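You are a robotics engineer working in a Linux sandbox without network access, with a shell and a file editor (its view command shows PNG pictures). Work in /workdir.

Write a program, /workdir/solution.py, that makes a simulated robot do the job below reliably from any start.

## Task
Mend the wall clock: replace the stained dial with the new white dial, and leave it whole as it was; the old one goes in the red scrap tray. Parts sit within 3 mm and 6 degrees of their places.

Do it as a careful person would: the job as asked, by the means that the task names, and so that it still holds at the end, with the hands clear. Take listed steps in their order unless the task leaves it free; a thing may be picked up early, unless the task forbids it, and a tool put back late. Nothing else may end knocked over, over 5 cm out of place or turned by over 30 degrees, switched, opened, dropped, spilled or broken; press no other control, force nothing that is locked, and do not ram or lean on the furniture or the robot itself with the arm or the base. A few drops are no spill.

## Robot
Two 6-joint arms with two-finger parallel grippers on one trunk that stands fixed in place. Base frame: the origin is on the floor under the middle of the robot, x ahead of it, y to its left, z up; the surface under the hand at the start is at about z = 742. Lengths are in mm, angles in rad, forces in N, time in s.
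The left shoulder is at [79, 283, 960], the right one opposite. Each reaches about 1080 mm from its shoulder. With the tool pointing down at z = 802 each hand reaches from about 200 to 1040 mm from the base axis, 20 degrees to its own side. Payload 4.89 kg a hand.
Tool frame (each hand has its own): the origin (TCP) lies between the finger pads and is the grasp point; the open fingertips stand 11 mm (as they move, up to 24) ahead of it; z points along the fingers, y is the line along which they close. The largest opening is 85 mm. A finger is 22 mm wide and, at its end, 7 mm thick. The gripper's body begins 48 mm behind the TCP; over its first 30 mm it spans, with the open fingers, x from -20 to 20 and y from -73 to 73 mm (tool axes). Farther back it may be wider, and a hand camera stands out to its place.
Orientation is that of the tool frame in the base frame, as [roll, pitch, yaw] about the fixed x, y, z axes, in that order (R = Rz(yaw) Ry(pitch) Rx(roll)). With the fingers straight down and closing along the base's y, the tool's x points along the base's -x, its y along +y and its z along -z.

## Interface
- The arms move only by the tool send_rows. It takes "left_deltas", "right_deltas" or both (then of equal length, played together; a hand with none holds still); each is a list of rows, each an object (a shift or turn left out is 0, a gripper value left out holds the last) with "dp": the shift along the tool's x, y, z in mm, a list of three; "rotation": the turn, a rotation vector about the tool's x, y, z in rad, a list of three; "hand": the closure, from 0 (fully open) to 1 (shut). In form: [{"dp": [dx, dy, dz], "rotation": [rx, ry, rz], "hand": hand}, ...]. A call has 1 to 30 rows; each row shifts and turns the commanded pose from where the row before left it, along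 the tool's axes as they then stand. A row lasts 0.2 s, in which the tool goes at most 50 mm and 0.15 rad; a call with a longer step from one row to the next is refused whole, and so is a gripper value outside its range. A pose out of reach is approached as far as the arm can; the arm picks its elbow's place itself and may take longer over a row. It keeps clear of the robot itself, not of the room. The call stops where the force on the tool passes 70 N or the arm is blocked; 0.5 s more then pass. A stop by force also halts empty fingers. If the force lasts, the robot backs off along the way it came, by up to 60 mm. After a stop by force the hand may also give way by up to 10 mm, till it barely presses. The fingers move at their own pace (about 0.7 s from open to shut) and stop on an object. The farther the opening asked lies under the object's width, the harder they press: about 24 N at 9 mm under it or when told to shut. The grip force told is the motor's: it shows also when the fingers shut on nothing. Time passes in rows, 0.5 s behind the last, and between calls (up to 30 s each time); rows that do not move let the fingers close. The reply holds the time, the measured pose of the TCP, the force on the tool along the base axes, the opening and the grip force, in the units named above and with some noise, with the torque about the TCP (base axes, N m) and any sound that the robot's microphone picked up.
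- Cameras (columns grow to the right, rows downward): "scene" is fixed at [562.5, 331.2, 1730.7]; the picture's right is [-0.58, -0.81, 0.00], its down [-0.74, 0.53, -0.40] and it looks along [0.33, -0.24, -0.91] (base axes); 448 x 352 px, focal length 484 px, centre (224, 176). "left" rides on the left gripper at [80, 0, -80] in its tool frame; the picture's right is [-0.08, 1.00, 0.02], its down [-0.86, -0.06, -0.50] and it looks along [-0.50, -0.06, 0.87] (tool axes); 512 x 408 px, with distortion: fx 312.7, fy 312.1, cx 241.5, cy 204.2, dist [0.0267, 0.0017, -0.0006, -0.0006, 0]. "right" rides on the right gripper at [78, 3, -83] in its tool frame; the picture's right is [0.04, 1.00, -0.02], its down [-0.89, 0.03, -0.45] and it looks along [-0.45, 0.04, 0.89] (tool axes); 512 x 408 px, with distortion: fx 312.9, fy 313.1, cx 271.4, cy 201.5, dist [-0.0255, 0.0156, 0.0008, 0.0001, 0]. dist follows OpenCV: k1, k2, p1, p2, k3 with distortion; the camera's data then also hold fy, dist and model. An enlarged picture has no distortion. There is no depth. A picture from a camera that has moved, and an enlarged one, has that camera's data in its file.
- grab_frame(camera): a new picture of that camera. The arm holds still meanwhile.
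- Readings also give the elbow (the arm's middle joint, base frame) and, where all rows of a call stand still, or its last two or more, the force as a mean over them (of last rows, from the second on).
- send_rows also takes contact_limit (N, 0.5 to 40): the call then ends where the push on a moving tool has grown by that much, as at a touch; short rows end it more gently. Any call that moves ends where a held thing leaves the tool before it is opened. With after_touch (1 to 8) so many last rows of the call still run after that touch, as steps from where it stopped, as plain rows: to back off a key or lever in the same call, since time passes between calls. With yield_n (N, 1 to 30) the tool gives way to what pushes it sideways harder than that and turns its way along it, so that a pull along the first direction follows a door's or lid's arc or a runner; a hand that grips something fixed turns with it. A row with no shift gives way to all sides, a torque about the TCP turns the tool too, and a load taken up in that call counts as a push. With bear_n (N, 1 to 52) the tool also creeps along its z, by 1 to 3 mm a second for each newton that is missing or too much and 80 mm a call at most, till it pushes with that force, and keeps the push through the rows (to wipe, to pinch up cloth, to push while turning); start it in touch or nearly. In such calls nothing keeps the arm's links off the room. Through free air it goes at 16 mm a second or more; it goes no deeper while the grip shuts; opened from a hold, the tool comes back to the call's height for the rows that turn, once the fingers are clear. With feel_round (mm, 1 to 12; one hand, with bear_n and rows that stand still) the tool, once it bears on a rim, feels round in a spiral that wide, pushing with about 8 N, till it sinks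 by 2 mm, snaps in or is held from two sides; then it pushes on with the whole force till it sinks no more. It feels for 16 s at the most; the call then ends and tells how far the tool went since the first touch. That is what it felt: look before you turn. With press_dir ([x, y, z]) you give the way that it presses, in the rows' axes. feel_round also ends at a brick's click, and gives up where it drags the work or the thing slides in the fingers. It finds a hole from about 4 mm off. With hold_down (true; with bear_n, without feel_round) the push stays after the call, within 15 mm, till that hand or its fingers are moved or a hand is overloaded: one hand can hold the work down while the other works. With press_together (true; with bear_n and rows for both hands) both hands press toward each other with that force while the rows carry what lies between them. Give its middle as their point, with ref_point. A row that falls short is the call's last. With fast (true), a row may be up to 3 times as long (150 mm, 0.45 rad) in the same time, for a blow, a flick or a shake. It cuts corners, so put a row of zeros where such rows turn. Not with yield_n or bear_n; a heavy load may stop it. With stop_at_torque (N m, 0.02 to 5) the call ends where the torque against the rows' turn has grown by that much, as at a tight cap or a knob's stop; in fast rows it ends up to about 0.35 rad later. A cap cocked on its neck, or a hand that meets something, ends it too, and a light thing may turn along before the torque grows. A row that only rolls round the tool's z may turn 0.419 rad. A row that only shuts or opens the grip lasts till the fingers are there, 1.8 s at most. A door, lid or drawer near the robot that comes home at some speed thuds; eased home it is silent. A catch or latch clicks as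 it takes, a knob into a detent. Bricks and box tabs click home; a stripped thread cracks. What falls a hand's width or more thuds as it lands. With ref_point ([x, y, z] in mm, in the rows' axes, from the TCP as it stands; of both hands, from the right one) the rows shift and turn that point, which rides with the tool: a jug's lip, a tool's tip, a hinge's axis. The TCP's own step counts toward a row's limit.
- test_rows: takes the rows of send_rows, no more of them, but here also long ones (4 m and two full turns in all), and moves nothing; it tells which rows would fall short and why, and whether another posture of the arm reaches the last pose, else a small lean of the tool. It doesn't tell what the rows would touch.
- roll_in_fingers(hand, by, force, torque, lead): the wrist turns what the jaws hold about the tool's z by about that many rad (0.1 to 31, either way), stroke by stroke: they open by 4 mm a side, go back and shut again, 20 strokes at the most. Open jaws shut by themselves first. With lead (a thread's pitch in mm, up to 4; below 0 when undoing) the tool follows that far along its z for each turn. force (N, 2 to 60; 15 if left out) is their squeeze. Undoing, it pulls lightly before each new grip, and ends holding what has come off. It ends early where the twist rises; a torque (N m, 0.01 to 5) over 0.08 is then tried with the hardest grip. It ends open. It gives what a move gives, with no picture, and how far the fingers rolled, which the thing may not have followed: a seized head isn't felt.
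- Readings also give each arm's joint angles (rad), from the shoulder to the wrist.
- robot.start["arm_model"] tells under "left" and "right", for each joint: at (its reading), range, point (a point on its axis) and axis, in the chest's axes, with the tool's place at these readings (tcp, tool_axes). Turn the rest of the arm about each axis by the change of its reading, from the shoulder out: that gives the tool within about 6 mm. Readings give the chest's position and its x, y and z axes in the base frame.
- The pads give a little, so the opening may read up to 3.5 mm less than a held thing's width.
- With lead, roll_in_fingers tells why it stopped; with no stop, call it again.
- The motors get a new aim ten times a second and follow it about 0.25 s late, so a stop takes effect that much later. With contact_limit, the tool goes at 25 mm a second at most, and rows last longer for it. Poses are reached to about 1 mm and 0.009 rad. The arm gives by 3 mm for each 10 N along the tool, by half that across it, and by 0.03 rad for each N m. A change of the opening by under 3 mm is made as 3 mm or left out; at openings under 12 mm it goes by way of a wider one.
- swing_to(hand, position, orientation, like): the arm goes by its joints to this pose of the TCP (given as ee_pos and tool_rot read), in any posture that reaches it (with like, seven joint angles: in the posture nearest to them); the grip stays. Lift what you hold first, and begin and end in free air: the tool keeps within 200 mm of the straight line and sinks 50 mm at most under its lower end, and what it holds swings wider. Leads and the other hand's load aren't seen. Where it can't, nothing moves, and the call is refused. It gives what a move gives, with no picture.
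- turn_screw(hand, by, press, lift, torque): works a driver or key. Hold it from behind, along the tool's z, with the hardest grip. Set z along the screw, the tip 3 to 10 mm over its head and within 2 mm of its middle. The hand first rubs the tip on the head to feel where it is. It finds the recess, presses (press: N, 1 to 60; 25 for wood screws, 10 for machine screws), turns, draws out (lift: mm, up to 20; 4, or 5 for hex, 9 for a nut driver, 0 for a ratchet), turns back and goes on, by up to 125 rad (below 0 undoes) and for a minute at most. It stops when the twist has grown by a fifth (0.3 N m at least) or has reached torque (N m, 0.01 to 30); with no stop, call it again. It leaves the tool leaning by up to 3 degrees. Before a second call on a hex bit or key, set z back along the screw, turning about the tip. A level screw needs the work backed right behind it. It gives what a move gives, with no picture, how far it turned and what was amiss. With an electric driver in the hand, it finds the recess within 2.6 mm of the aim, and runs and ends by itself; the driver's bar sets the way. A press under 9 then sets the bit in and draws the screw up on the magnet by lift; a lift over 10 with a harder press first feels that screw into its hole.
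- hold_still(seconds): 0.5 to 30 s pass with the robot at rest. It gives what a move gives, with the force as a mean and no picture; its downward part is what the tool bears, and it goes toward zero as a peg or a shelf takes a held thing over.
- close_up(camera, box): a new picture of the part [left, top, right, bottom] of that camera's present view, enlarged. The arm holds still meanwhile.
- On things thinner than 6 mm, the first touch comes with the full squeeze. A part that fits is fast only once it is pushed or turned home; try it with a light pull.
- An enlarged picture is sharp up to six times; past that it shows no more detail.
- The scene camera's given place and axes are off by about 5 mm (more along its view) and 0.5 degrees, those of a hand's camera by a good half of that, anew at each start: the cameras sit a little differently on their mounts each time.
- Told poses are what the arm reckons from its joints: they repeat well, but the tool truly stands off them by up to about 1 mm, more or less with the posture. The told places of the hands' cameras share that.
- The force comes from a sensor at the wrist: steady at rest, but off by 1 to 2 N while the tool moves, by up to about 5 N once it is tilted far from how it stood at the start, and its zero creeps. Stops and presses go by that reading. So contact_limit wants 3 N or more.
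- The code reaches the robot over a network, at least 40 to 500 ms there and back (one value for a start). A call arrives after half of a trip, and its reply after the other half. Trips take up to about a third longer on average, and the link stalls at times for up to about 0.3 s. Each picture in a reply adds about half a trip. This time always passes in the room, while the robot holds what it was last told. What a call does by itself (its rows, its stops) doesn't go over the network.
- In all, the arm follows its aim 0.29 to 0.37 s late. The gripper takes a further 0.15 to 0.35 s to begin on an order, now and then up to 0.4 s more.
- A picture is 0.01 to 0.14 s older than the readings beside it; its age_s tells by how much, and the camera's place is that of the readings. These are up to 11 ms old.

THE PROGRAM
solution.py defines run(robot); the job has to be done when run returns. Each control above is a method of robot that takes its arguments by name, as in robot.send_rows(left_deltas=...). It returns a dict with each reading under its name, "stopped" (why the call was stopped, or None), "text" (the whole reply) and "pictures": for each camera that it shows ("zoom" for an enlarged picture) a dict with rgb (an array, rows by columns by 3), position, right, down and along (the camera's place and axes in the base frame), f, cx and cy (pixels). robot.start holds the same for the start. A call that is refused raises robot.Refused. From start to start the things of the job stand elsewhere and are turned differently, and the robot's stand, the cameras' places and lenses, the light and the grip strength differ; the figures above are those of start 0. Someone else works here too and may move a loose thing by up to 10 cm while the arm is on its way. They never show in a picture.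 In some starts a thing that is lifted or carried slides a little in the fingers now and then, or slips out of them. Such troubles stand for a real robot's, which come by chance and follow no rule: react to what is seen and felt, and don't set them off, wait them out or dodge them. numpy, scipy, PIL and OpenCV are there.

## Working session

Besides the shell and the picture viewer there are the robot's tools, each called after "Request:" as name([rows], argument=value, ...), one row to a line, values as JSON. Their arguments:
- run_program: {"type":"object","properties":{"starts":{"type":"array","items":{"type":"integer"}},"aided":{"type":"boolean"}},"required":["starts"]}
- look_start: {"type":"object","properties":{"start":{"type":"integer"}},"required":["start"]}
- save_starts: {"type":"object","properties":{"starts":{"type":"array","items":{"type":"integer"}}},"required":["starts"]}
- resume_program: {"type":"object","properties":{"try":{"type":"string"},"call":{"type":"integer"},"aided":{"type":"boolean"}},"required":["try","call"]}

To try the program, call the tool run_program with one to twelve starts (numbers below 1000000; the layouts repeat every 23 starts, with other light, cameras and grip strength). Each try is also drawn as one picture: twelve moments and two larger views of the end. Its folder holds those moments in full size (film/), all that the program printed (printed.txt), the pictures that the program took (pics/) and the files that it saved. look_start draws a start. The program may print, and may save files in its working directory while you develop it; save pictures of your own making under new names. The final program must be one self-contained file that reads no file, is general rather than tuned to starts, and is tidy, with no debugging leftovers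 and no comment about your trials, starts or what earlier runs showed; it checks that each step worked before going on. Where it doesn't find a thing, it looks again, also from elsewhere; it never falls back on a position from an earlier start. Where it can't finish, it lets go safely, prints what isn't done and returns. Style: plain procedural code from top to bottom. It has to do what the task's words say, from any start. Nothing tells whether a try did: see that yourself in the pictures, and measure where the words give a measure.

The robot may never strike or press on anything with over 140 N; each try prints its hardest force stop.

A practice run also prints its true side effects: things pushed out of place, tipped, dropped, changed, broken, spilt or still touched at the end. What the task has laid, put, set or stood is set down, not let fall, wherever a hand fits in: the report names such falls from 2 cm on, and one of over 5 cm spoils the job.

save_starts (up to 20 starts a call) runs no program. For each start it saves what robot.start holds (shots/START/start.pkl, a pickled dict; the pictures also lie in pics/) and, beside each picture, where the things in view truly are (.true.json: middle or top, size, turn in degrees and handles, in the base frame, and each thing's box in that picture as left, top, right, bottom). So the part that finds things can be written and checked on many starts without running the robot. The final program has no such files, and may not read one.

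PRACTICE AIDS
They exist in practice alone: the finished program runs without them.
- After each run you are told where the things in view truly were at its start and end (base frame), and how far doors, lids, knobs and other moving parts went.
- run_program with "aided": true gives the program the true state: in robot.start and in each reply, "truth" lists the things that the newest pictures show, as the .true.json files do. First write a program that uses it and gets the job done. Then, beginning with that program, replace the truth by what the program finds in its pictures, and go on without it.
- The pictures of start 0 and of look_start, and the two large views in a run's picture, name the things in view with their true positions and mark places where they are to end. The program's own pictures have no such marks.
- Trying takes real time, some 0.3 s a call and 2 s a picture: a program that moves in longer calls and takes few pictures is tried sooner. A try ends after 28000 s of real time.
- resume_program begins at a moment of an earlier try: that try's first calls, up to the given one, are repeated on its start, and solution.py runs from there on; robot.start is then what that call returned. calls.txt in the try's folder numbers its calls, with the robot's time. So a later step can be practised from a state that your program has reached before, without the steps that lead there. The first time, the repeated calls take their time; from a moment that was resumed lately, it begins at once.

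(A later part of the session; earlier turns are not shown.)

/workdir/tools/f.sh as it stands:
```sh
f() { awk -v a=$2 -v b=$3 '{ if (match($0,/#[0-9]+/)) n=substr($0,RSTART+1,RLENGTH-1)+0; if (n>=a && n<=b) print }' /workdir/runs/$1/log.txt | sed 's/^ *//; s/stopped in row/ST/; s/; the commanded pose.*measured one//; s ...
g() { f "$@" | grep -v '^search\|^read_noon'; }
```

Request:
run_program(starts=[2,3,6,8,10,1], aided=true)

```text
start 2: the program ran to its end; ended at 876 s after 393 calls; force stops 0; side effects: none; picture: runs/016_start2/film.png
truly, at the start (base frame, mm): clock case middle [835.0, -49.0, 777.0], turned -99.0 degrees; white dial middle [767.0, -277.0, 755.0], turned 170.0 degrees; hour hand middle [819.0, -60.0, 786.0], turned 171.0 degrees; minute hand middle [843.0, -50.0, 795.0], turned -99.0 degrees; brass hand cap middle [821.0, -47.0, 808.0], turned -99.0 degrees; cream bezel middle [821.0, -47.0, 788.0], turned -99.0 degrees; stained dial middle [825.0, -48.0, 786.0], turned -99.0 degrees; scrap top [943.0, 232.0, 751.0], turned -94.0 degrees; green paint sample middle [617.0, -455.0, 769.0], turned -136.0 degrees; fern stamp middle [723.0, -507.0, 759.0], turned -64.0 degrees
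truly, at the end (base frame, mm): clock case middle [835.0, -49.0, 777.0], turned -99.0 degrees; white dial middle [825.0, -47.0, 786.0], turned -99.0 degrees; hour hand middle [819.0, -60.0, 786.0], turned 171.0 degrees; minute hand middle [842.0, -50.0, 795.0], turned -99.0 degrees; brass hand cap middle [821.0, -47.0, 808.0], turned -99.0 degrees; cream bezel middle [821.0, -47.0, 788.0], turned -99.0 degrees; stained dial middle [940.0, 239.0, 759.0], turned -84.0 degrees; scrap top [943.0, 232.0, 751.0], turned -94.0 degrees; green paint sample middle [617.0, -455.0, 769.0], turned -136.0 degrees
[271] Setback: the tray was not found
[291] Setback: the tray was not found
[311] Setback: the tray was not found
[331] Setback: the tray was not found
[351] Setback: the tray was not found
[371] Setback: the tray was not found
[391] Setback: the tray was not found
[391] Stopped: there were too many setbacks. Not done: the last check.

start 3: the program ran to its end; ended at 737 s after 394 calls; force stops 0; side effects: none; picture: runs/016_start3/film.png
truly, at the start (base frame, mm): clock case middle [862.0, 135.0, 761.0], turned -116.0 degrees; white dial middle [844.0, -112.0, 738.0], turned -142.0 degrees; hour hand middle [843.0, 129.0, 769.0], turned 154.0 degrees; minute hand middle [869.0, 131.0, 779.0], turned -116.0 degrees; brass hand cap middle [849.0, 141.0, 791.0], turned -116.0 degrees; cream bezel middle [849.0, 141.0, 771.0], turned -116.0 degrees; stained dial middle [853.0, 139.0, 769.0], turned -116.0 degrees; scrap top [912.0, 438.0, 735.0], turned -96.0 degrees; green paint sample middle [744.0, -296.0, 752.0], turned -30.0 degrees; fern stamp middle [834.0, -329.0, 742.0], turned -38.0 degrees; blue paint sample middle [671.0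, -426.0, 752.0], turned -37.0 degrees; dark wax puck middle [795.0, -425.0, 744.0], turned -130.0 degrees; red scrap tray middle [912.0, 438.0, 744.0], turned -96.0 degrees
truly, at the end (base frame, mm): clock case middle [862.0, 134.0, 761.0], turned -116.0 degrees; white dial middle [854.0, 138.0, 769.0], turned -116.0 degrees; hour hand middle [844.0, 129.0, 769.0], turned 154.0 degrees; minute hand middle [869.0, 131.0, 779.0], turned -116.0 degrees; brass hand cap middle [850.0, 140.0, 791.0], turned -116.0 degrees; cream bezel middle [850.0, 140.0, 771.0], turned -117.0 degrees; stained dial middle [917.0, 450.0, 742.0], turned -65.0 degrees; scrap top [912.0, 438.0, 735.0], turned -96.0 degrees; blue paint sample middle [671.0, -426.0, 752.0], turned -37.0 degrees; green paint sample middle [744.0, -296.0, 752.0], turned -30.0 degrees
[284] Setback: the tray was not found
[302] Setback: the tray was not found
[320] Setback: the tray was not found
[338] Setback: the tray was not found
[356] Setback: the tray was not found
[374] Setback: the tray was not found
[392] Setback: the tray was not found
[392] Stopped: there were too many setbacks. Not done: the last check.

start 6: the program ran to its end; ended at 669 s after 390 calls; force stops 0; side effects: none; picture: runs/016_start6/film.png
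truly, at the start (base frame, mm): clock case middle [817.0, 121.0, 763.0], turned -94.0 degrees; white dial middle [831.0, -143.0, 739.0], turned 54.0 degrees; hour hand middle [802.0, 109.0, 771.0], turned 176.0 degrees; minute hand middle [825.0, 121.0, 781.0], turned -94.0 degrees; brass hand cap middle [803.0, 122.0, 794.0], turned -94.0 degrees; cream bezel middle [803.0, 122.0, 773.0], turned -94.0 degrees; stained dial middle [807.0, 122.0, 771.0], turned -94.0 degrees; scrap top [861.0, 385.0, 736.0], turned -76.0 degrees; green paint sample middle [725.0, -343.0, 752.0], turned -35.0 degrees
truly, at the end (base frame, mm): clock case middle [816.0, 121.0, 763.0], turned -93.0 degrees; white dial middle [806.0, 121.0, 771.0], turned -93.0 degrees; hour hand middle [801.0, 108.0, 771.0], turned 177.0 degrees; minute hand middle [824.0, 121.0, 781.0], turned -93.0 degrees; brass hand cap middle [802.0, 122.0, 794.0], turned -90.0 degrees; cream bezel middle [802.0, 122.0, 773.0], turned -90.0 degrees; stained dial middle [874.0, 393.0, 744.0], turned -70.0 degrees; scrap top [861.0, 385.0, 736.0], turned -76.0 degrees; green paint sample middle [725.0, -343.0, 752.0], turned -35.0 degrees
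truly, parts that move: brown carton left bottom flap turns from 90 (shut) to 0 (open) degrees: 0 at the start, 0 to 0 on the way, 0 at the end
[123] Setback: stopped in row 13 (left hand): the held thing left the tool; the commanded pose is now the measured one
[280] Setback: the tray was not found
[298] Setback: the tray was not found
[316] Setback: the tray was not found
[334] Setback: the tray was not found
[352] Setback: the tray was not found
[370] Setback: the tray was not found
[388] Setback: the tray was not found
[388] Stopped: there were too many setbacks. Not done: the last check.

start 8: the program ran to its end; ended at 2085 s after 1125 calls; force stops 0; side effects: none; picture: runs/016_start8/film.png
truly, at the start (base frame, mm): clock case middle [818.0, 169.0, 768.0], turned -96.0 degrees; white dial middle [881.0, -100.0, 743.0], turned 30.0 degrees; hour hand middle [801.0, 156.0, 777.0], turned 174.0 degrees; minute hand middle [826.0, 168.0, 788.0], turned -96.0 degrees; brass hand cap middle [803.0, 170.0, 802.0], turned -96.0 degrees; cream bezel middle [803.0, 170.0, 779.0], turned -96.0 degrees; stained dial middle [807.0, 170.0, 777.0], turned -96.0 degrees; scrap top [842.0, 459.0, 739.0], turned -80.0 degrees; green paint sample middle [718.0, -333.0, 757.0], turned -35.0 degrees; blue paint sample middle [730.0, -425.0, 757.0], turned -56.0 degrees; fern stamp middle [884.0, -307.0, 748.0], turned -1.0 degrees
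truly, at the end (base frame, mm): clock case middle [818.0, 183.0, 768.0], turned -98.0 degrees; white dial middle [808.0, 184.0, 777.0], turned -97.0 degrees; hour hand middle [802.0, 170.0, 777.0], turned 173.0 degrees; minute hand middle [826.0, 182.0, 788.0], turned -97.0 degrees; brass hand cap middle [803.0, 185.0, 802.0], turned -95.0 degrees; cream bezel middle [803.0, 185.0, 779.0], turned -94.0 degrees; stained dial middle [862.0, 305.0, 787.0], turned -119.0 degrees; scrap top [828.0, 458.0, 739.0], turned -78.0 degrees; green paint sample middle [718.0, -333.0, 757.0], turned -35.0 degrees
[282] Setback: the stained dial cannot be put there as it is held
[331] Setback: the stained dial cannot be put there as it is held
[384] Setback: the stained dial cannot be put there as it is held
[434] Setback: the stained dial cannot be put there as it is held
[485] Setback: the stained dial cannot be put there as it is held
[538] Setback: the stained dial cannot be put there as it is held
[587] Setback: the stained dial cannot be put there as it is held
[638] Setback: the stained dial cannot be put there as it is held
[655] Setback: stopped in row 5 (left hand): the held thing left the tool; the commanded pose is now the measured one
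[709] Setback: the stained dial cannot be put there as it is held
[759] Setback: the stained dial cannot be put there as it is held
[809] Setback: the stained dial cannot be put there as it is held
[858] Setback: the stained dial cannot be put there as it is held
[909] Setback: the fingers met something above the stained dial
[914] Setback: the fingers met something above the stained dial
[924] Setback: the stained dial cannot be put there as it is held
[974] Setback: the stained dial cannot be put there as it is held
[1017] Setback: the tray was not found
[1035] Setback: the tray was not found
[1053] Setback: the tray was not found
[1071] Setback: the tray was not found
[1089] Setback: the tray was not found
[1110] Setback: the fingers met something above the stained dial
[1121] Setback: the stained dial cannot be put there as it is held
[1121] Stopped: there were too many setbacks. Not done: stained dial to the tray.

start 10: the program ran to its end; ended at 759 s after 420 calls; force stops 0; side effects: none; picture: runs/016_start10/film.png
truly, at the start (base frame, mm): clock case middle [735.0, 257.0, 768.0], turned -76.0 degrees; white dial middle [974.0, 75.0, 746.0], turned 38.0 degrees; hour hand middle [725.0, 242.0, 777.0], turned -166.0 degrees; minute hand middle [743.0, 259.0, 786.0], turned -76.0 degrees; brass hand cap middle [722.0, 254.0, 798.0], turned -76.0 degrees; cream bezel middle [722.0, 254.0, 779.0], turned -76.0 degrees; stained dial middle [726.0, 255.0, 777.0], turned -76.0 degrees; scrap top [737.0, 553.0, 743.0], turned -89.0 degrees; red scrap tray middle [737.0, 553.0, 751.0], turned -89.0 degrees; green paint sample middle [719.0, -209.0, 759.0], turned -127.0 degrees; fern stamp middle [845.0, -175.0, 751.0], turned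 -14.0 degrees
truly, at the end (base frame, mm): clock case middle [735.0, 258.0, 768.0], turned -75.0 degrees; white dial middle [725.0, 256.0, 777.0], turned -75.0 degrees; hour hand middle [724.0, 242.0, 777.0], turned -166.0 degrees; minute hand middle [742.0, 259.0, 786.0], turned -75.0 degrees; brass hand cap middle [721.0, 254.0, 798.0], turned -77.0 degrees; cream bezel middle [721.0, 254.0, 779.0], turned -75.0 degrees; stained dial middle [737.0, 561.0, 750.0], turned -50.0 degrees; scrap top [737.0, 553.0, 743.0], turned -89.0 degrees; green paint sample middle [719.0, -209.0, 759.0], turned -127.0 degrees
[169] Setback: the fingers reach below the hour hand
[310] Setback: the tray was not found
[328] Setback: the tray was not found
[346] Setback: the tray was not found
[364] Setback: the tray was not found
[382] Setback: the tray was not found
[400] Setback: the tray was not found
[418] Setback: the tray was not found
[418] Stopped: there were too many setbacks. Not done: the last check.

start 1: the program ran to its end; ended at 869 s after 430 calls; force stops 1, the hardest at 70 N; side effects: none; picture: runs/016_start1/film.png
truly, at the start (base frame, mm): clock case middle [904.0, 160.0, 774.0], turned -110.0 degrees; white dial middle [896.0, 497.0, 749.0], turned 150.0 degrees; hour hand middle [885.0, 151.0, 782.0], turned 160.0 degrees; minute hand middle [912.0, 157.0, 793.0], turned -110.0 degrees; brass hand cap middle [890.0, 165.0, 806.0], turned -110.0 degrees; cream bezel middle [890.0, 165.0, 785.0], turned -110.0 degrees; stained dial middle [894.0, 163.0, 782.0], turned -110.0 degrees; scrap top [875.0, -155.0, 745.0], turned -85.0 degrees; green paint sample middle [764.0, -296.0, 760.0], turned -60.0 degrees; red scrap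 tray middle [875.0, -155.0, 753.0], turned -85.0 degrees
truly, at the end (base frame, mm): clock case middle [903.0, 161.0, 774.0], turned -108.0 degrees; white dial middle [894.0, 165.0, 782.0], turned -109.0 degrees; hour hand middle [884.0, 153.0, 782.0], turned 161.0 degrees; minute hand middle [910.0, 158.0, 793.0], turned -109.0 degrees; brass hand cap middle [889.0, 166.0, 806.0], turned -113.0 degrees; cream bezel middle [889.0, 166.0, 785.0], turned -109.0 degrees; stained dial middle [880.0, -157.0, 753.0], turned -55.0 degrees; scrap top [875.0, -155.0, 745.0], turned -85.0 degrees
truly, parts that move: brown carton left bottom flap turns from 90 (shut) to 0 (open) degrees: 0 at the start, 0 to 0 on the way, 0 at the end; brown carton front bottom flap turns from 90 (shut) to 0 (open) degrees: 0 at the start, 0 to 0 on the way, 0 at the end
[66] Setback: stopped in row 5 (right hand): the force on the tool passed its limit at 70 N (the readings are from after the stop); the commanded pose is now the measured one
[308] Setback: the tray was not found
[328] Setback: the tray was not found
[348] Setback: the tray was not found
[368] Setback: the tray was not found
[388] Setback: the tray was not found
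[408] Setback: the tray was not found
[428] Setback: the tray was not found
[428] Stopped: there were too many setbacks. Not done: the last check.
```

```bash
cd /workdir && . tools/f.sh; g 016_start8 110 290 | cut -c1-180
```

```text
#111 t=225 l 12r p=[770.4,105.5,850.7] F=[0.2,0.8,0.3] gap=12.8/0 
read_clock_turn True case at [802.5 168.9 733.97] yaw -5.7 tilt 0.0 ERR [-0.08 -0.72 -1.03] yaw 0.3 truetilt 0
track_clock True case at [802.51 168.9 733.97] yaw -5.7 tilt 0.0 ERR [-0.08 -0.72 -1.03] yaw 0.3 truetilt 0
#113 t=228 l 6r p=[770.8,106.3,816.3] F=[0.0,0.3,0.5] gap=12.8/0 
#114 t=229 l 2r p=[772.0,105.7,816.2] F=[0.3,0.5,0.1] gap=12.8/0 
#115 t=231 l 7r {lim5} p=[772.0,106.5,796.2] F=[0.0,0.3,0.3] gap=12.8/0 
#116 t=233 l 2r p=[772.0,106.6,796.1] F=[-0.3,0.1,0.3] gap=4.0/56 
#117 t=236 l 12r p=[771.8,106.8,803.2] F=[-0.1,0.0,-1.0] gap=4.0/56 
#118 t=239 l 10r p=[771.6,106.3,836.9] F=[0.1,0.4,-1.2] gap=4.0/56 
-- set_down
-- line_up
#119 t=243 l 15r p=[862.7,402.5,809.9] F=[-0.1,-0.6,-0.7] gap=4.0/56 
measure_grip True stained dial at [841.44 467.91 781.67] yaw 38.4 tilt 0.6 ERR [ 0.38 -1.01 -0.33] yaw 0.4 truetilt 0 intool [-0.86 62.58 40.62]
track_tray True tray at [838.65 455.75 733.97] yaw 9.5 tilt 0.0 ERR [-3.35 -3.25 -1.03] yaw -0.5 truetilt 0
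#121 t=245 l 3r p=[858.9,399.7,805.1] F=[0.1,0.1,-0.4] gap=4.0/56 
#122 t=248 l 11r {lim4} p=[859.2,399.8,769.2] F=[0.0,0.4,-0.3] gap=4.0/56 
#123 t=250 l 14r {lim3} p=[859.6,399.7,765.8] F=[0.2,0.0,0.8] gap=4.0/56 ST 8 
#124 t=253 l 2r p=[859.2,399.8,765.9] F=[0.2,0.2,0.4] gap=12.8/0 
#125 t=255 l 9r p=[859.5,397.4,820.4] F=[0.0,0.2,-0.3] gap=12.8/0 
find_lying True stained dial at [837.01 465.41 737.72] yaw 38.9 tilt 0.0 ERR [-0.1 -0.44 -1.28] yaw -0.1 truetilt 0
===== white dial -> clock (call 126,t=255.2)
plan_move left -> clock [802.51 168.9 767.97] grip [44.74 53.32 28.27] lean 0.19
#127 t=259 l 14r p=[815.7,-94.5,816.0] F=[-0.3,0.6,0.2] gap=12.8/0 
find_lying True white dial at [ 882.79 -104.5 734.27] yaw 120.2 tilt 0.0 ERR [-0.71 -0.17 -0.73] yaw 0.2 truetilt 0
#129 t=262 l 6r p=[815.5,-92.6,781.4] F=[0.1,-0.2,0.4] gap=12.8/0 
#130 t=263 l 2r p=[815.2,-93.5,782.6] F=[0.1,0.3,0.1] gap=12.8/0 
#131 t=264 l 2r p=[814.0,-92.6,782.5] F=[0.1,-0.4,0.1] gap=12.8/0 
#132 t=266 l 7r {lim5} p=[814.2,-92.8,762.9] F=[0.8,-1.0,1.7] gap=12.8/0 
#133 t=268 l 2r p=[814.0,-92.8,761.5] F=[-0.1,-0.5,0.6] gap=3.6/56 
#134 t=270 l 7r p=[814.3,-92.6,782.3] F=[-0.3,-0.1,-0.8] gap=3.6/55 
-- mount
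-- line_up
measure_grip True white dial at [ 882.03 -106.08 755.5 ] yaw 118.6 tilt 0.0 ERR [-0.39 -0.71 -0.5 ] yaw -0.4 truetilt 0 intool [ 1.47 -62.69 39.77]
#136 t=273 l 3r p=[813.9,-92.3,808.0] F=[-0.1,-0.2,-1.1] gap=3.6/55 
#137 t=278 l 20r p=[731.9,138.2,931.5] F=[-0.5,-0.6,-0.7] gap=3.6/56 
measure_grip True white dial at [682.67 89.97 904.13] yaw -5.9 tilt 0.0 ERR [-0.36 -1.56 0.13] yaw 0.1 truetilt 0 intool [ 1.44 -62.8 39.92]
read_clock_turn True case at [802.26 168.91 733.97] yaw -5.6 tilt 0.0 ERR [-0.33 -0.71 -1.03] yaw 0.4 truetilt 0
track_clock True case at [802.25 168.91 733.97] yaw -5.6 tilt 0.0 ERR [-0.34 -0.71 -1.03] yaw 0.4 truetilt 0
#140 t=281 l 9r p=[851.2,218.2,851.7] F=[0.0,-0.6,0.2] gap=3.6/56 
measure_grip True white dial at [802.26 170.19 824.3 ] yaw -5.9 tilt 0.9 ERR [ 0.23 -1.33 0.3 ] yaw 0.1 truetilt 0 intool [ 1.44 -62.76 39.88]
track_clock True case at [802.25 168.91 733.97] yaw -5.6 tilt 0.0 ERR [-0.34 -0.71 -1.03] yaw 0.4 truetilt 0
#142 t=283 l 3r p=[851.5,218.2,846.3] F=[-0.3,0.1,0.1] gap=3.6/55 
#143 t=285 l 5r {lim6} p=[851.5,218.6,830.6] F=[0.2,-0.6,-0.1] gap=3.6/56 
#144 t=286 l 2r p=[850.8,217.5,831.3] F=[0.2,-0.4,-0.2] gap=3.6/56 
#145 t=288 l 2r p=[852.1,217.7,831.1] F=[-0.4,-0.3,-0.7] gap=3.6/55 
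#146 t=289 l 2r p=[852.1,217.7,830.9] F=[-0.4,-0.4,0.0] gap=3.6/55 
#147 t=294 l 23r {lim6} p=[851.9,217.6,797.7] F=[0.2,-0.3,-0.1] gap=3.6/56 
#148 t=297 l 14r {lim3} p=[852.0,217.5,795.5] F=[0.2,-0.8,1.1] gap=3.6/55 ST 9 
lower_to_seat True over 0.2
#149 t=298 l 2r p=[852.0,217.5,795.5] F=[0.0,-0.7,0.3] gap=12.8/0 
#150 t=301 l 9r p=[853.2,219.1,849.5] F=[0.1,-0.4,-0.2] gap=12.8/0 
read_clock_turn True case at [802.39 168.63 733.97] yaw -5.1 tilt 0.0 ERR [-0.2 -0.99 -1.03] yaw 0.9 truetilt 0
track_clock True case at [802.33 168.66 733.97] yaw -5.1 tilt 0.0 ERR [-0.26 -0.96 -1.03] yaw 0.9 truetilt 0
inspect white dial at [802.98 168.88 768.36] yaw -5.4 tilt 0.2 ERR [-0.04 -1.56 -0.64] yaw -0.4 truetilt 0
===== hour hand -> clock (call 151,t=301.1)
plan_move left -> clock [802.33 168.66 771.16] grip [-0. -0. 25.42] lean 0.00
#152 t=304 l 9r p=[700.5,405.3,814.9] F=[0.4,-1.0,0.1] gap=48.8/0 
find_lying True hour hand at [700.71 403.99 733.38] yaw -96.0 tilt 0.0 ERR [ 0.2 -1.43 -1.62] yaw 0.0 truetilt 0
#155 t=307 l 6r p=[700.9,404.8,779.1] F=[0.0,-0.3,0.7] gap=32.8/0 
#156 t=308 l 2r p=[700.9,404.9,779.2] F=[0.3,0.0,1.0] gap=32.8/0 
#157 t=309 l 2r p=[700.3,403.8,779.1] F=[-0.3,-0.3,1.1] gap=32.8/0 
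#158 t=311 l 7r {lim5} p=[701.1,403.6,759.0] F=[0.3,0.0,0.8] gap=32.8/0 
#159 t=313 l 2r p=[701.1,403.5,759.0] F=[-0.2,0.1,0.5] gap=18.7/59 
#160 t=316 l 7r p=[700.8,403.5,778.4] F=[0.1,-0.1,-0.5] gap=18.7/60 
-- mount
-- line_up
#161 t=317 l 3r p=[700.5,403.3,798.1] F=[0.1,0.3,-0.6] gap=18.7/60 
#162 t=320 l 13r p=[803.1,167.3,849.4] F=[0.0,0.2,0.1] gap=18.7/60 
measure_grip True hour hand at [803.11 168.14 824.48] yaw -95.5 tilt 1.0 ERR [-0.4 -1.29 -0.52] yaw 0.5 truetilt 0 intool [ 0.07 -0.12 25.02]
track_clock True case at [802.33 168.66 733.97] yaw -5.1 tilt 0.0 ERR [-0.26 -0.96 -1.03] yaw 0.9 truetilt 0
#165 t=323 l 3r p=[802.8,167.5,843.0] F=[0.1,0.1,0.1] gap=18.7/59 
#166 t=324 l 5r {lim6} p=[802.9,167.4,827.0] F=[0.0,0.2,0.2] gap=18.7/59 
#167 t=326 l 2r p=[802.0,168.1,828.6] F=[0.0,0.0,0.2] gap=18.7/60 
#168 t=331 l 21r {lim6} p=[802.3,168.0,798.6] F=[0.2,0.3,0.7] gap=18.7/60 
#169 t=334 l 14r {lim3} p=[802.4,167.8,796.2] F=[0.1,0.1,1.1] gap=18.7/60 ST 10 
lower_to_seat True over 0.0
#170 t=335 l 2r p=[802.4,167.8,796.2] F=[0.0,0.0,0.7] gap=33.7/0 
#171 t=338 l 9r p=[802.7,167.8,851.5] F=[0.0,0.2,-0.2] gap=33.7/0 
read_clock_turn True case at [802.33 168.74 733.97] yaw -5.1 tilt 0.0 ERR [-0.26 -0.88 -1.03] yaw 0.9 truetilt 0
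track_clock True case at [802.33 168.74 733.97] yaw -5.1 tilt 0.0 ERR [-0.26 -0.88 -1.03] yaw 0.9 truetilt 0
inspect hour hand at [802.46 168.7 771.06] yaw -95.1 tilt 0.2 ERR [-0.81 -1.75 -0.94] yaw -0.1 truetilt 0
===== minute hand -> clock (call 173,t=337.7)
plan_move left -> clock [802.33 168.74 781.79] grip [-0. -0. 25.42] lean 0.00
#174 t=342 l 15r p=[737.4,320.6,813.5] F=[0.6,0.1,0.5] gap=49.7/0 
find_lying True minute hand at [736.93 320.12 733.88] yaw -6.1 tilt 0.0 ERR [-0.2 -1.39 -1.12] yaw -0.1 truetilt 0
#177 t=345 l 6r p=[737.2,320.5,778.5] F=[0.0,0.1,0.7] gap=33.7/0 
#178 t=346 l 2r p=[737.3,320.7,779.7] F=[0.4,-0.5,0.3] gap=33.7/0 
#179 t=348 l 2r p=[736.8,319.6,778.5] F=[0.3,-0.3,0.4] gap=33.7/0 
#180 t=350 l 7r {lim5} p=[736.7,319.5,759.4] F=[0.3,-0.1,0.5] gap=33.7/0 
#181 t=352 l 2r p=[736.7,319.5,759.4] F=[0.2,0.0,0.6] gap=18.7/60 
#182 t=354 l 7r p=[736.4,319.7,778.6] F=[0.4,0.1,-0.5] gap=18.7/59 
-- mount
-- line_up
#183 t=355 l 4r p=[736.7,319.9,821.1] F=[0.2,-0.5,-0.7] gap=18.7/60 
#184 t=358 l 9r p=[801.8,167.7,850.3] F=[0.0,0.2,-0.1] gap=18.7/60 
measure_grip True minute hand at [802.36 167.64 825.29] yaw -4.4 tilt 1.0 ERR [ 0.3 -1.03 -0.71] yaw -0.4 truetilt 0 intool [-0.55 -0.04 25.35]
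track_clock True case at [802.33 168.74 733.97] yaw -5.1 tilt 0.0 ERR [-0.26 -0.88 -1.03] yaw 0.9 truetilt 0
#187 t=360 l 3r p=[800.6,168.4,845.2] F=[0.1,0.1,0.5] gap=18.7/59 
#188 t=362 l 6r {lim6} p=[801.1,168.6,829.0] F=[-0.2,-0.3,0.5] gap=18.7/59 
#189 t=364 l 2r p=[801.6,169.3,828.8] F=[0.3,-0.3,0.4] gap=18.7/60 
#190 t=367 l 14r {lim6} p=[801.7,168.7,810.0] F=[0.6,0.0,0.8] gap=18.7/60 
#191 t=370 l 14r {lim3} p=[801.9,168.8,807.1] F=[0.0,-0.1,1.0] gap=18.7/60 ST 11 
lower_to_seat True over -0.0
#192 t=372 l 2r p=[801.9,168.9,807.2] F=[0.6,-0.5,1.0] gap=33.7/0 
#193 t=374 l 9r p=[801.4,168.9,862.0] F=[0.4,-0.1,-0.5] gap=33.7/0 
read_clock_turn True case at [802.33 168.57 733.97] yaw -5.1 tilt 0.0 ERR [-0.25 -1.05 -1.03] yaw 0.9 truetilt 0
track_clock True case at [802.33 168.57 733.97] yaw -5.1 tilt 0.0 ERR [-0.25 -1.05 -1.03] yaw 0.9 truetilt 0
inspect minute hand at [802.19 168.53 781.66] yaw -5.0 tilt 0.4 ERR [ 0.1 -1.56 -1.34] yaw -0.0 truetilt 0
===== cap -> clock (call 195,t=374.2)
plan_move left -> clock [802.33 168.57 793.16] grip [-0. -0. 25.48] lean 0.00
#196 t=377 l 6r p=[905.3,308.0,814.6] F=[-0.3,-0.1,0.5] gap=46.8/0 
find_lying True cap at [905.52 308.13 733.49] yaw -5.8 tilt 0.0 ERR [ 0.52 -1.87 -1.51] yaw -2.8 truetilt 0
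#199 t=380 l 6r p=[906.4,307.8,779.7] F=[0.2,0.0,1.1] gap=30.8/0 
#200 t=381 l 2r p=[905.8,308.1,778.9] F=[0.5,0.2,0.8] gap=30.8/0 
#201 t=383 l 7r {lim5} p=[905.7,308.2,759.0] F=[0.0,0.4,0.8] gap=30.8/0 
#202 t=385 l 2r p=[905.7,308.2,759.1] F=[0.1,0.3,0.8] gap=16.7/60 
#203 t=387 l 7r p=[905.6,308.0,779.5] F=[0.2,0.1,-0.2] gap=16.7/60 
-- mount
-- line_up
#204 t=389 l 4r p=[905.5,308.0,814.2] F=[0.4,-0.6,-0.1] gap=16.7/60 
#205 t=391 l 9r p=[802.2,168.9,850.8] F=[0.3,0.2,0.0] gap=16.7/60 
measure_grip True cap at [802.12 169.06 826.19] yaw -5.3 tilt 0.5 ERR [ 0.12 -0.94 -0.81] yaw -2.3 truetilt 0 intool [ 0.6 -0.13 24.96]
read_clock_turn True case at [802.64 168.62 733.97] yaw -5.1 tilt 0.0 ERR [ 0.06 -1. -1.03] yaw 0.9 truetilt 0
track_clock True case at [802.64 168.62 733.97] yaw -5.1 tilt 0.0 ERR [ 0.05 -1. -1.03] yaw 0.9 truetilt 0
#208 t=394 l 3r p=[803.0,168.8,845.7] F=[0.1,0.6,0.8] gap=16.7/59 
#209 t=396 l 6r {lim6} p=[803.2,168.6,828.1] F=[0.4,0.4,0.2] gap=16.7/60 
#210 t=400 l 24r {lim8} p=[803.4,168.8,818.9] F=[0.1,0.1,1.3] gap=16.7/60 ST 20 
lower_to_seat True over 0.8
#211 t=402 l 2r p=[803.4,168.8,818.9] F=[0.2,0.1,0.5] gap=30.8/0 
#212 t=404 l 9r p=[803.5,168.9,873.9] F=[0.2,-0.1,-0.4] gap=30.8/0 
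read_clock_turn True case at [802.27 168.72 733.97] yaw -5.1 tilt 0.0 ERR [-0.31 -0.9 -1.03] yaw 0.9 truetilt 0
track_clock True case at [802.27 168.72 733.97] yaw -5.1 tilt 0.0 ERR [-0.31 -0.9 -1.03] yaw 0.9 truetilt 0
inspect cap at [802.67 168.85 793.57] yaw -5.1 tilt 0.6 ERR [-0.33 -1.15 -1.43] yaw -2.1 truetilt 0
-- press_home
#215 t=407 l 6r p=[802.0,168.3,863.6] F=[0.6,0.4,0.6] gap=0.0/48 
#216 t=410 l 8r {lim5} p=[802.6,169.1,837.1] F=[-0.2,0.2,0.7] gap=0.0/48 
#217 t=412 l 13r {lim4} p=[802.5,168.8,834.3] F=[0.3,0.0,1.4] gap=0.0/48 ST 6 
#218 t=415 l 12r {'bear_n': 6,'hold_down': True} p=[802.6,168.7,834.2] F=[-0.7,0.4,6.9] gap=0.0/50 
#219 t=418 l 12r {'bear_n': 12,'hold_down': True} p=[802.6,168.7,834.2] F=[-2.1,0.7,11.0] gap=0.0/50 
#220 t=421 l 12r {'bear_n': 20,'hold_down': True} p=[802.5,168.8,832.9] F=[-4.6,1.4,20.0] gap=0.0/50 ['heard: snap']
#221 t=423 l 7r p=[802.3,169.0,838.5] F=[0.3,-0.2,-0.3] gap=0.0/48 
#222 t=425 l 6r p=[802.5,169.0,883.1] F=[0.6,0.2,-0.5] gap=0.0/48 
===== bezel -> clock (call 222,t=425.4)
plan_move left -> clock [802.27 168.72 761.6 ] grip [-13.51 -76.61 44.33] lean 0.00
#223 t=428 l 9r p=[703.0,-101.5,832.9] F=[0.3,0.1,0.2] gap=40.9/0 
find_lying True bezel at [723.4 -26. 733.9] yaw -6.1 tilt 0.0 ERR [-0.6 -1. -1.1] yaw -3.1 truetilt 0
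#225 t=430 l 6r p=[701.9,-101.0,798.0] F=[0.3,-0.2,0.2] gap=40.9/0 
#226 t=433 l 7r {lim5} p=[701.8,-100.5,777.9] F=[0.2,-0.3,0.7] gap=40.9/0 
#227 t=434 l 2r p=[701.8,-100.5,778.0] F=[0.1,0.7,1.4] gap=28.1/59 
#228 t=437 l 7r p=[701.7,-100.7,797.3] F=[0.4,0.2,-1.7] gap=28.1/60 
-- mount
-- line_up
#229 t=438 l 5r p=[701.8,-100.8,842.3] F=[0.2,-0.3,-1.9] gap=28.1/60 
#230 t=442 l 11r p=[782.4,93.8,868.4] F=[0.5,-0.5,-1.5] gap=28.1/60 
measure_grip True bezel at [803.11 168.69 823.53] yaw -5.2 tilt 1.0 ERR [-0.89 -1.31 -1.47] yaw -3.2 truetilt 0 intool [-0.44 77.67 44.92]
read_clock_turn True case at [801.88 168.5 733.97] yaw -5.1 tilt 0.0 ERR [-0.7 -1.12 -1.03] yaw 0.9 truetilt 0
track_clock True case at [801.88 168.53 733.97] yaw -5.1 tilt 0.0 ERR [-0.71 -1.09 -1.03] yaw 0.9 truetilt 0
#232 t=444 l 3r p=[781.0,92.7,862.6] F=[0.5,-0.2,-0.9] gap=28.1/60 
#233 t=448 l 14r {lim6} p=[781.7,93.5,813.0] F=[0.2,0.0,-1.4] gap=28.1/60 
#234 t=449 l 2r p=[780.6,93.6,814.1] F=[0.5,0.0,-1.0] gap=28.1/60 
#235 t=450 l 2r p=[780.5,93.4,814.5] F=[0.1,-0.2,-1.1] gap=28.1/60 
#236 t=454 l 22r {lim8} p=[781.1,93.0,806.6] F=[0.1,0.5,1.7] gap=28.1/60 ST 18 
lower_to_seat True over 1.1
#237 t=456 l 2r p=[781.1,92.9,806.6] F=[0.3,0.0,0.2] gap=41.2/0 
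#238 t=458 l 9r p=[781.1,92.8,861.5] F=[0.3,-0.2,0.1] gap=41.2/0 
read_clock_turn True case at [802.45 168.83 733.97] yaw -5.1 tilt 0.0 ERR [-0.13 -0.79 -1.03] yaw 0.9 truetilt 0
track_clock True case at [802.45 168.82 733.97] yaw -5.1 tilt 0.0 ERR [-0.13 -0.8 -1.03] yaw 0.9 truetilt 0
inspect bezel at [802. 168.64 763.4 ] yaw -5.1 tilt 0.4 ERR [-0. -1.36 -0.6 ] yaw -3.1 truetilt 0
-- press_home
#240 t=462 l 6r p=[829.2,238.0,850.5] F=[0.3,0.1,0.6] gap=0.0/35 
#241 t=464 l 8r {lim5} p=[829.2,237.7,824.9] F=[0.4,0.0,0.4] gap=0.0/35 
#242 t=466 l 2r p=[829.1,237.7,823.7] F=[0.1,-0.1,0.7] gap=0.0/35 
#243 t=468 l 13r {lim4} p=[829.5,237.9,821.0] F=[0.4,0.0,1.7] gap=0.0/35 ST 8 
#244 t=472 r 16r p=[772.5,1.1,890.6] F=[0.1,-0.5,0.0] gap=0.0/46 
#245 t=478 r 26r {lim8} p=[771.6,95.2,825.1] F=[0.5,-0.2,0.2] gap=0.0/47 
#246 t=479 r 2r {lim5} p=[771.6,95.1,825.1] F=[0.4,-0.6,0.2] gap=0.0/46 
#247 t=481 r 3r p=[774.3,95.0,825.2] F=[0.4,-1.0,0.0] gap=0.0/46 
#248 t=483 r 13r {lim4} p=[774.1,95.0,823.6] F=[0.8,-0.6,1.1] gap=0.0/46 ST 6 
#249 t=486 l 12r {'bear_n': 6,'hold_down': True} p=[829.9,237.8,820.6] F=[-0.2,0.1,6.0] gap=0.0/35 
#250 t=489 r 12r {'bear_n': 6,'hold_down': True} p=[773.9,95.0,823.5] F=[-0.2,-0.3,5.7] gap=0.0/46 otherF=[0.1,0.1,6.4] [829.9,237.8,820.7] 
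#251 t=492 l 12r {'bear_n': 12,'hold_down': True} p=[830.2,237.8,819.7] F=[-1.5,0.3,11.7] gap=0.0/35 otherF=[0.3,0.3,5.8] [773.9,95.2,823.7] 
#252 t=495 r 12r {'bear_n': 12,'hold_down': True} p=[773.3,95.2,822.4] F=[-1.8,-1.2,12.3] gap=0.0/46 otherF=[-2.4,0.4,11.4] [829.7,237.7,819.6] ['heard: snap']
#253 t=497 l 5r p=[828.8,237.6,825.0] F=[0.4,0.1,-0.5] gap=0.0/35 otherF=[-2.1,-1.2,11.3] [773.5,95.2,822.4] 
#254 t=499 r 5r p=[774.0,95.2,827.6] F=[0.7,-0.2,-0.5] gap=0.0/46 
#255 t=502 r 11r p=[775.2,0.0,892.4] F=[0.6,-0.2,-0.4] gap=0.0/46 
#256 t=506 r 16r p=[429.8,-269.7,1062.1] F=[0.7,0.8,0.1] gap=0.0/46 
#257 t=508 l 6r p=[828.9,237.9,868.4] F=[0.2,0.1,-0.2] gap=0.0/35 
#258 t=510 l 6r p=[793.5,165.8,870.8] F=[-0.1,0.2,0.2] gap=85.1/0 
read_clock_turn True case at [802.37 168.51 733.97] yaw -5.0 tilt 0.0 ERR [-0.21 -1.12 -1.03] yaw 1.0 truetilt 0
track_clock True case at [802.37 168.5 733.97] yaw -5.0 tilt 0.0 ERR [-0.22 -1.12 -1.03] yaw 1.0 truetilt 0
#261 t=514 l 9r p=[828.3,452.8,870.9] F=[0.3,-0.2,0.3] gap=85.1/0 
track_tray False tray at [838.65 455.75 733.97] yaw 9.5 tilt 0.0 ERR [-3.35 -3.25 -1.03] yaw -0.5 truetilt 0
#264 t=516 l 4r p=[828.3,452.7,908.1] F=[0.2,0.0,-0.3] gap=85.1/0 
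#265 t=518 l 6r p=[814.4,450.4,908.0] F=[0.6,-0.1,0.3] gap=85.1/0 
track_tray False tray at [838.65 455.75 733.97] yaw 9.5 tilt 0.0 ERR [-3.35 -3.25 -1.03] yaw -0.5 truetilt 0
#267 t=522 l 15r p=[833.2,470.9,890.0] F=[0.5,0.4,1.0] gap=85.1/0 
track_tray False tray at [838.65 455.75 733.97] yaw 9.5 tilt 0.0 ERR [-3.35 -3.25 -1.03] yaw -0.5 truetilt 0
#269 t=529 l 28r p=[842.5,439.6,889.7] F=[-0.1,0.4,0.3] gap=85.1/0 
track_tray True tray at [863.64 317.98 733.97] yaw 9.5 tilt 0.0 ERR [ 21.64 -141.02 -1.03] yaw -0.5 truetilt 0
find_lying True stained dial at [837.23 465.03 737.97] yaw 38.9 tilt 0.0 ERR [ 0.12 -0.82 -1.03] yaw -0.1 truetilt 0
===== stained dial -> tray (call 271,t=529.4)
plan_move left -> tray [865.3 308.05 737.97] grip [-44.74 53.32 28.27] lean 0.19
#272 t=533 l 6r p=[767.5,477.3,822.6] F=[0.5,0.5,0.7] gap=13.1/0 
find_lying True stained dial at [837.42 465.27 738.49] yaw 38.9 tilt 0.0 ERR [ 0.31 -0.58 -0.51] yaw -0.1 truetilt 0
#274 t=535 l 6r p=[767.9,477.9,787.4] F=[-0.1,-0.1,0.5] gap=13.1/0 
#275 t=536 l 2r p=[768.2,478.5,787.5] F=[0.1,0.1,0.5] gap=13.1/0 
#276 t=538 l 2r p=[769.1,478.1,786.4] F=[0.1,0.0,0.7] gap=13.1/0 
#277 t=540 l 7r {lim5} p=[769.6,478.9,766.1] F=[0.3,0.0,0.8] gap=13.1/0 
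#278 t=541 l 2r p=[769.6,478.9,766.1] F=[0.0,0.2,0.2] gap=3.6/56 
#279 t=544 l 7r p=[769.7,478.8,786.6] F=[0.3,0.1,-0.5] gap=3.6/55 
-- set_down
-- line_up
#280 t=545 l 2r p=[769.5,478.7,800.9] F=[0.1,0.2,-0.5] gap=3.6/55 
#281 t=548 l 13r p=[854.3,376.9,812.5] F=[0.3,3.3,4.9] gap=4.0/55 
measure_grip True stained dial at [867.64 308.26 789.53] yaw -28.2 tilt 4.4 ERR [ 0.06 -2.08 6.53] yaw -0.2 truetilt 4 intool [ -2.07 -63.83 36.76]
track_tray True tray at [834.71 455.09 733.97] yaw 9.5 tilt 0.0 ERR [-6.29 -3.91 -1.03] yaw -0.5 truetilt 0
!!! Setback: the stained dial cannot be put there as it is held
-- set_down
-- line_up
#283 t=551 l 3r p=[853.9,375.9,836.9] F=[0.0,-0.5,-0.7] gap=3.6/55 
#284 t=555 l 18r p=[794.3,26.5,806.9] F=[-0.4,-0.2,-0.2] gap=3.6/55 
measure_grip True stained dial at [807.16 -39.93 775.71] yaw -28.5 tilt 2.9 ERR [-0.47 -1.35 4.71] yaw 0.5 truetilt 3 intool [ -1.76 -62.88 40.25]
#286 t=557 l 2r p=[794.0,27.5,801.6] F=[0.3,-0.6,0.0] gap=3.6/55 
#287 t=560 l 11r {lim4} p=[793.1,28.1,766.5] F=[0.1,-0.6,-0.3] gap=3.6/56 
#288 t=562 l 14r {lim3} p=[793.4,27.8,762.3] F=[0.0,-0.8,1.0] gap=3.6/55 ST 8 
#289 t=564 l 2r p=[792.9,26.8,762.7] F=[-0.3,-3.4,1.6] gap=12.8/0 
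#290 t=566 l 9r p=[792.7,29.6,817.4] F=[0.4,-0.3,-0.2] gap=12.8/0 
find_lying True stained dial at [806.9 -40.33 734.68] yaw -27.9 tilt 0.0 ERR [-0.69 -1.68 -0.32] yaw 0.1 truetilt 0
===== stained dial -> tray (call 291,t=566.5)
plan_move left -> tray [833.31 463.48 737.97] grip [-60.28 -34.8 28.27] lean 0.19
```

```bash
cd /workdir && . tools/f.sh; g 016_start1 48 100 | cut -c1-220
```

```text
#48 t=105 l 7r {lim5} p=[889.9,166.3,825.7] F=[-0.8,0.5,0.6] gap=30.4/0 
#49 t=107 l 2r p=[889.7,166.4,825.9] F=[-1.6,0.6,0.4] gap=16.4/55 
-- pull_off
#50 t=111 r 15r p=[831.5,39.0,872.0] F=[-2.2,-0.3,1.2] gap=0.0/44 
#51 t=117 r 26r {lim8} p=[855.5,130.0,807.1] F=[-1.4,-0.8,1.2] gap=0.0/44 
#52 t=118 r 2r {lim5} p=[855.5,129.9,807.2] F=[-1.6,-0.9,1.1] gap=0.0/44 
#53 t=119 r 2r p=[855.8,129.0,806.1] F=[-1.8,-0.4,0.9] gap=0.0/44 
#54 t=121 r 2r p=[856.6,129.8,807.4] F=[-1.6,-0.5,0.9] gap=0.0/44 
#55 t=122 r 2r p=[857.6,129.0,806.5] F=[-1.6,-0.4,1.3] gap=0.0/44 
#56 t=124 r 13r {lim4} p=[857.5,128.9,802.8] F=[-1.3,0.0,2.2] gap=0.0/44 ST 8 
#57 t=127 r 12r {'bear_n': 25,'hold_down': True} p=[857.9,128.9,802.3] F=[-4.7,0.2,25.3] gap=0.0/45 
#58 t=129 l 6r p=[889.6,166.4,825.9] F=[5.6,0.1,-14.1] gap=16.4/55 otherF=[-5.8,-0.1,25.7] [858.0,128.9,802.3] 
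#59 t=132 r 12r {'bear_n': 52,'hold_down': True} p=[857.7,128.6,802.1] F=[-11.9,-1.9,51.5] gap=0.0/45 otherF=[8.4,-0.3,-15.7] [889.5,166.5,825.9] 
#60 t=135 l 8r p=[888.1,165.6,828.2] F=[8.4,-0.8,-33.8] gap=16.4/55 otherF=[-15.5,-4.4,53.5] [857.4,128.1,803.0] 
#61 t=138 r 12r {'bear_n': 52,'hold_down': True} p=[857.5,128.2,803.1] F=[-16.0,-5.0,52.4] gap=0.0/45 otherF=[7.3,-0.2,-33.1] [887.9,165.8,828.4] 
#62 t=140 l 10r p=[889.6,166.8,835.7] F=[0.4,0.1,0.0] gap=16.4/54 ST 5 (right hand): the force on the tool passed its limit at 70 N (the readings are from after the stop) ['heard: pop']
#63 t=141 l 2r p=[889.2,166.4,836.0] F=[-0.2,0.1,-0.1] gap=30.4/0 otherF=[-1.8,0.5,3.9] [858.5,128.5,803.0] 
#64 t=144 r 11r p=[859.6,128.8,831.8] F=[-1.4,-0.1,0.5] gap=0.0/44 
#65 t=147 r 10r p=[832.0,35.1,871.5] F=[-1.9,0.1,0.6] gap=0.0/44 
#66 t=151 r 14r p=[430.2,-270.3,1061.1] F=[0.1,0.7,0.5] gap=0.0/44 
!!! Setback: ST 5 (right hand): the force on the tool passed its limit at 70 N (the readings are from after the stop)
===== cap -> bench (call 66,t=150.7)
plan_move left -> bench [784. 32. 741.1] grip [-0. 2.33 26.79] lean 0.15
#67 t=154 l 4r p=[889.3,166.8,880.4] F=[0.1,0.2,-0.5] gap=30.4/0 
#68 t=156 l 6r p=[888.6,166.3,880.4] F=[-0.3,0.1,-0.6] gap=46.4/0 
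read_clock_turn True case at [888.24 165.39 741.1 ] yaw -17.5 tilt 0.0 ERR [-0.49 -1.25 0.1 ] yaw 0.5 truetilt 0
track_clock True case at [888.4 165.39 741.1 ] yaw -17.5 tilt 0.0 ERR [-0.34 -1.24 0.1 ] yaw 0.5 truetilt 0
#70 t=159 l 6r p=[888.6,167.7,845.7] F=[0.2,-0.3,0.1] gap=30.4/0 
#71 t=161 l 7r {lim5} p=[888.5,167.5,825.7] F=[-0.4,0.0,-0.1] gap=30.4/0 
#72 t=163 l 2r p=[888.4,167.5,825.8] F=[-0.5,0.1,0.2] gap=16.4/55 
-- pull_off
#73 t=167 r 15r p=[833.4,36.7,873.1] F=[-2.3,-0.5,1.1] gap=0.0/44 
#74 t=173 r 26r {lim8} p=[857.7,128.1,807.9] F=[-1.6,-1.0,1.4] gap=0.0/44 
#75 t=174 r 2r {lim5} p=[857.7,128.0,807.9] F=[-1.5,-0.8,1.3] gap=0.0/44 
#76 t=175 r 2r p=[857.0,128.9,807.0] F=[-1.7,-0.6,1.3] gap=0.0/44 
#77 t=176 r 2r p=[858.7,128.4,806.8] F=[-2.1,-0.4,1.0] gap=0.0/44 
#78 t=178 r 2r p=[857.9,129.4,807.1] F=[-1.9,-0.3,0.9] gap=0.0/44 
#79 t=180 r 13r {lim4} p=[857.8,129.3,803.2] F=[-1.4,-0.2,2.0] gap=0.0/45 ST 8 
#80 t=183 r 12r {'bear_n': 25,'hold_down': True} p=[857.8,129.1,802.4] F=[-7.4,-2.0,25.0] gap=0.0/45 
#81 t=186 l 6r p=[888.6,167.8,833.9] F=[-0.2,0.3,-0.5] gap=16.4/55 otherF=[-7.4,-1.6,25.1] [857.8,129.2,802.4] 
#82 t=188 r 7r p=[858.0,129.3,804.7] F=[-2.0,0.1,0.9] gap=0.0/44 
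#83 t=191 r 11r p=[832.5,38.6,870.1] F=[-1.8,-0.4,0.6] gap=0.0/44 
#84 t=195 r 14r p=[430.4,-269.6,1063.5] F=[0.3,0.9,0.2] gap=0.0/44 
#85 t=197 l 3r p=[888.8,167.5,841.4] F=[-0.2,0.4,-0.5] gap=16.4/55 
-- set_down
-- line_up
#86 t=200 l 10r p=[783.9,34.1,812.7] F=[-0.4,0.5,-0.8] gap=16.4/55 
measure_grip True cap at [783.21 32.76 786.6 ] yaw -19.4 tilt 0.5 ERR [-0.79 -0.24 -0.4 ] yaw 3.6 truetilt 0 intool [ 2.12 -0.04 26.02]
#89 t=202 l 3r p=[784.4,33.8,806.7] F=[-0.6,0.1,-0.5] gap=16.4/55 
#90 t=205 l 11r {lim4} p=[784.7,33.9,770.4] F=[-0.1,-0.2,0.1] gap=16.4/55 
#91 t=208 l 14r {lim3} p=[784.8,34.0,766.8] F=[-0.3,-0.1,0.7] gap=16.4/54 ST 8 
#92 t=209 l 2r p=[784.8,34.0,766.8] F=[-0.1,-0.1,0.0] gap=30.4/0 
#93 t=212 l 9r p=[784.9,35.3,822.4] F=[-0.2,0.3,-0.2] gap=30.4/0 
find_lying True cap at [783.96 32.08 740.82] yaw -19.5 tilt 0.0 ERR [-1.04 0.08 -0.18] yaw 3.5 truetilt 0
===== minute hand -> bench (call 95,t=211.7)
plan_move left -> bench [928. 332. 741.1] grip [-0. -0. 25.44] lean 0.00
#96 t=214 l 2r p=[785.1,35.5,831.5] F=[-0.1,0.0,-0.7] gap=30.4/0 
#97 t=217 l 14r p=[888.0,163.9,869.3] F=[-0.6,-0.1,0.0] gap=48.3/0 
read_clock_turn True case at [888.36 165.84 741.1 ] yaw -17.4 tilt 0.0 ERR [-0.37 -0.79 0.1 ] yaw 0.6 truetilt 0
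track_clock True case at [888.37 165.87 741.1 ] yaw -17.4 tilt 0.0 ERR [-0.37 -0.77 0.1 ] yaw 0.6 truetilt 0
#99 t=220 l 6r p=[888.2,164.5,833.8] F=[0.0,0.0,0.0] gap=32.3/0 
#100 t=221 l 2r p=[888.2,166.2,833.9] F=[-0.3,-0.4,-0.1] gap=32.3/0 
```

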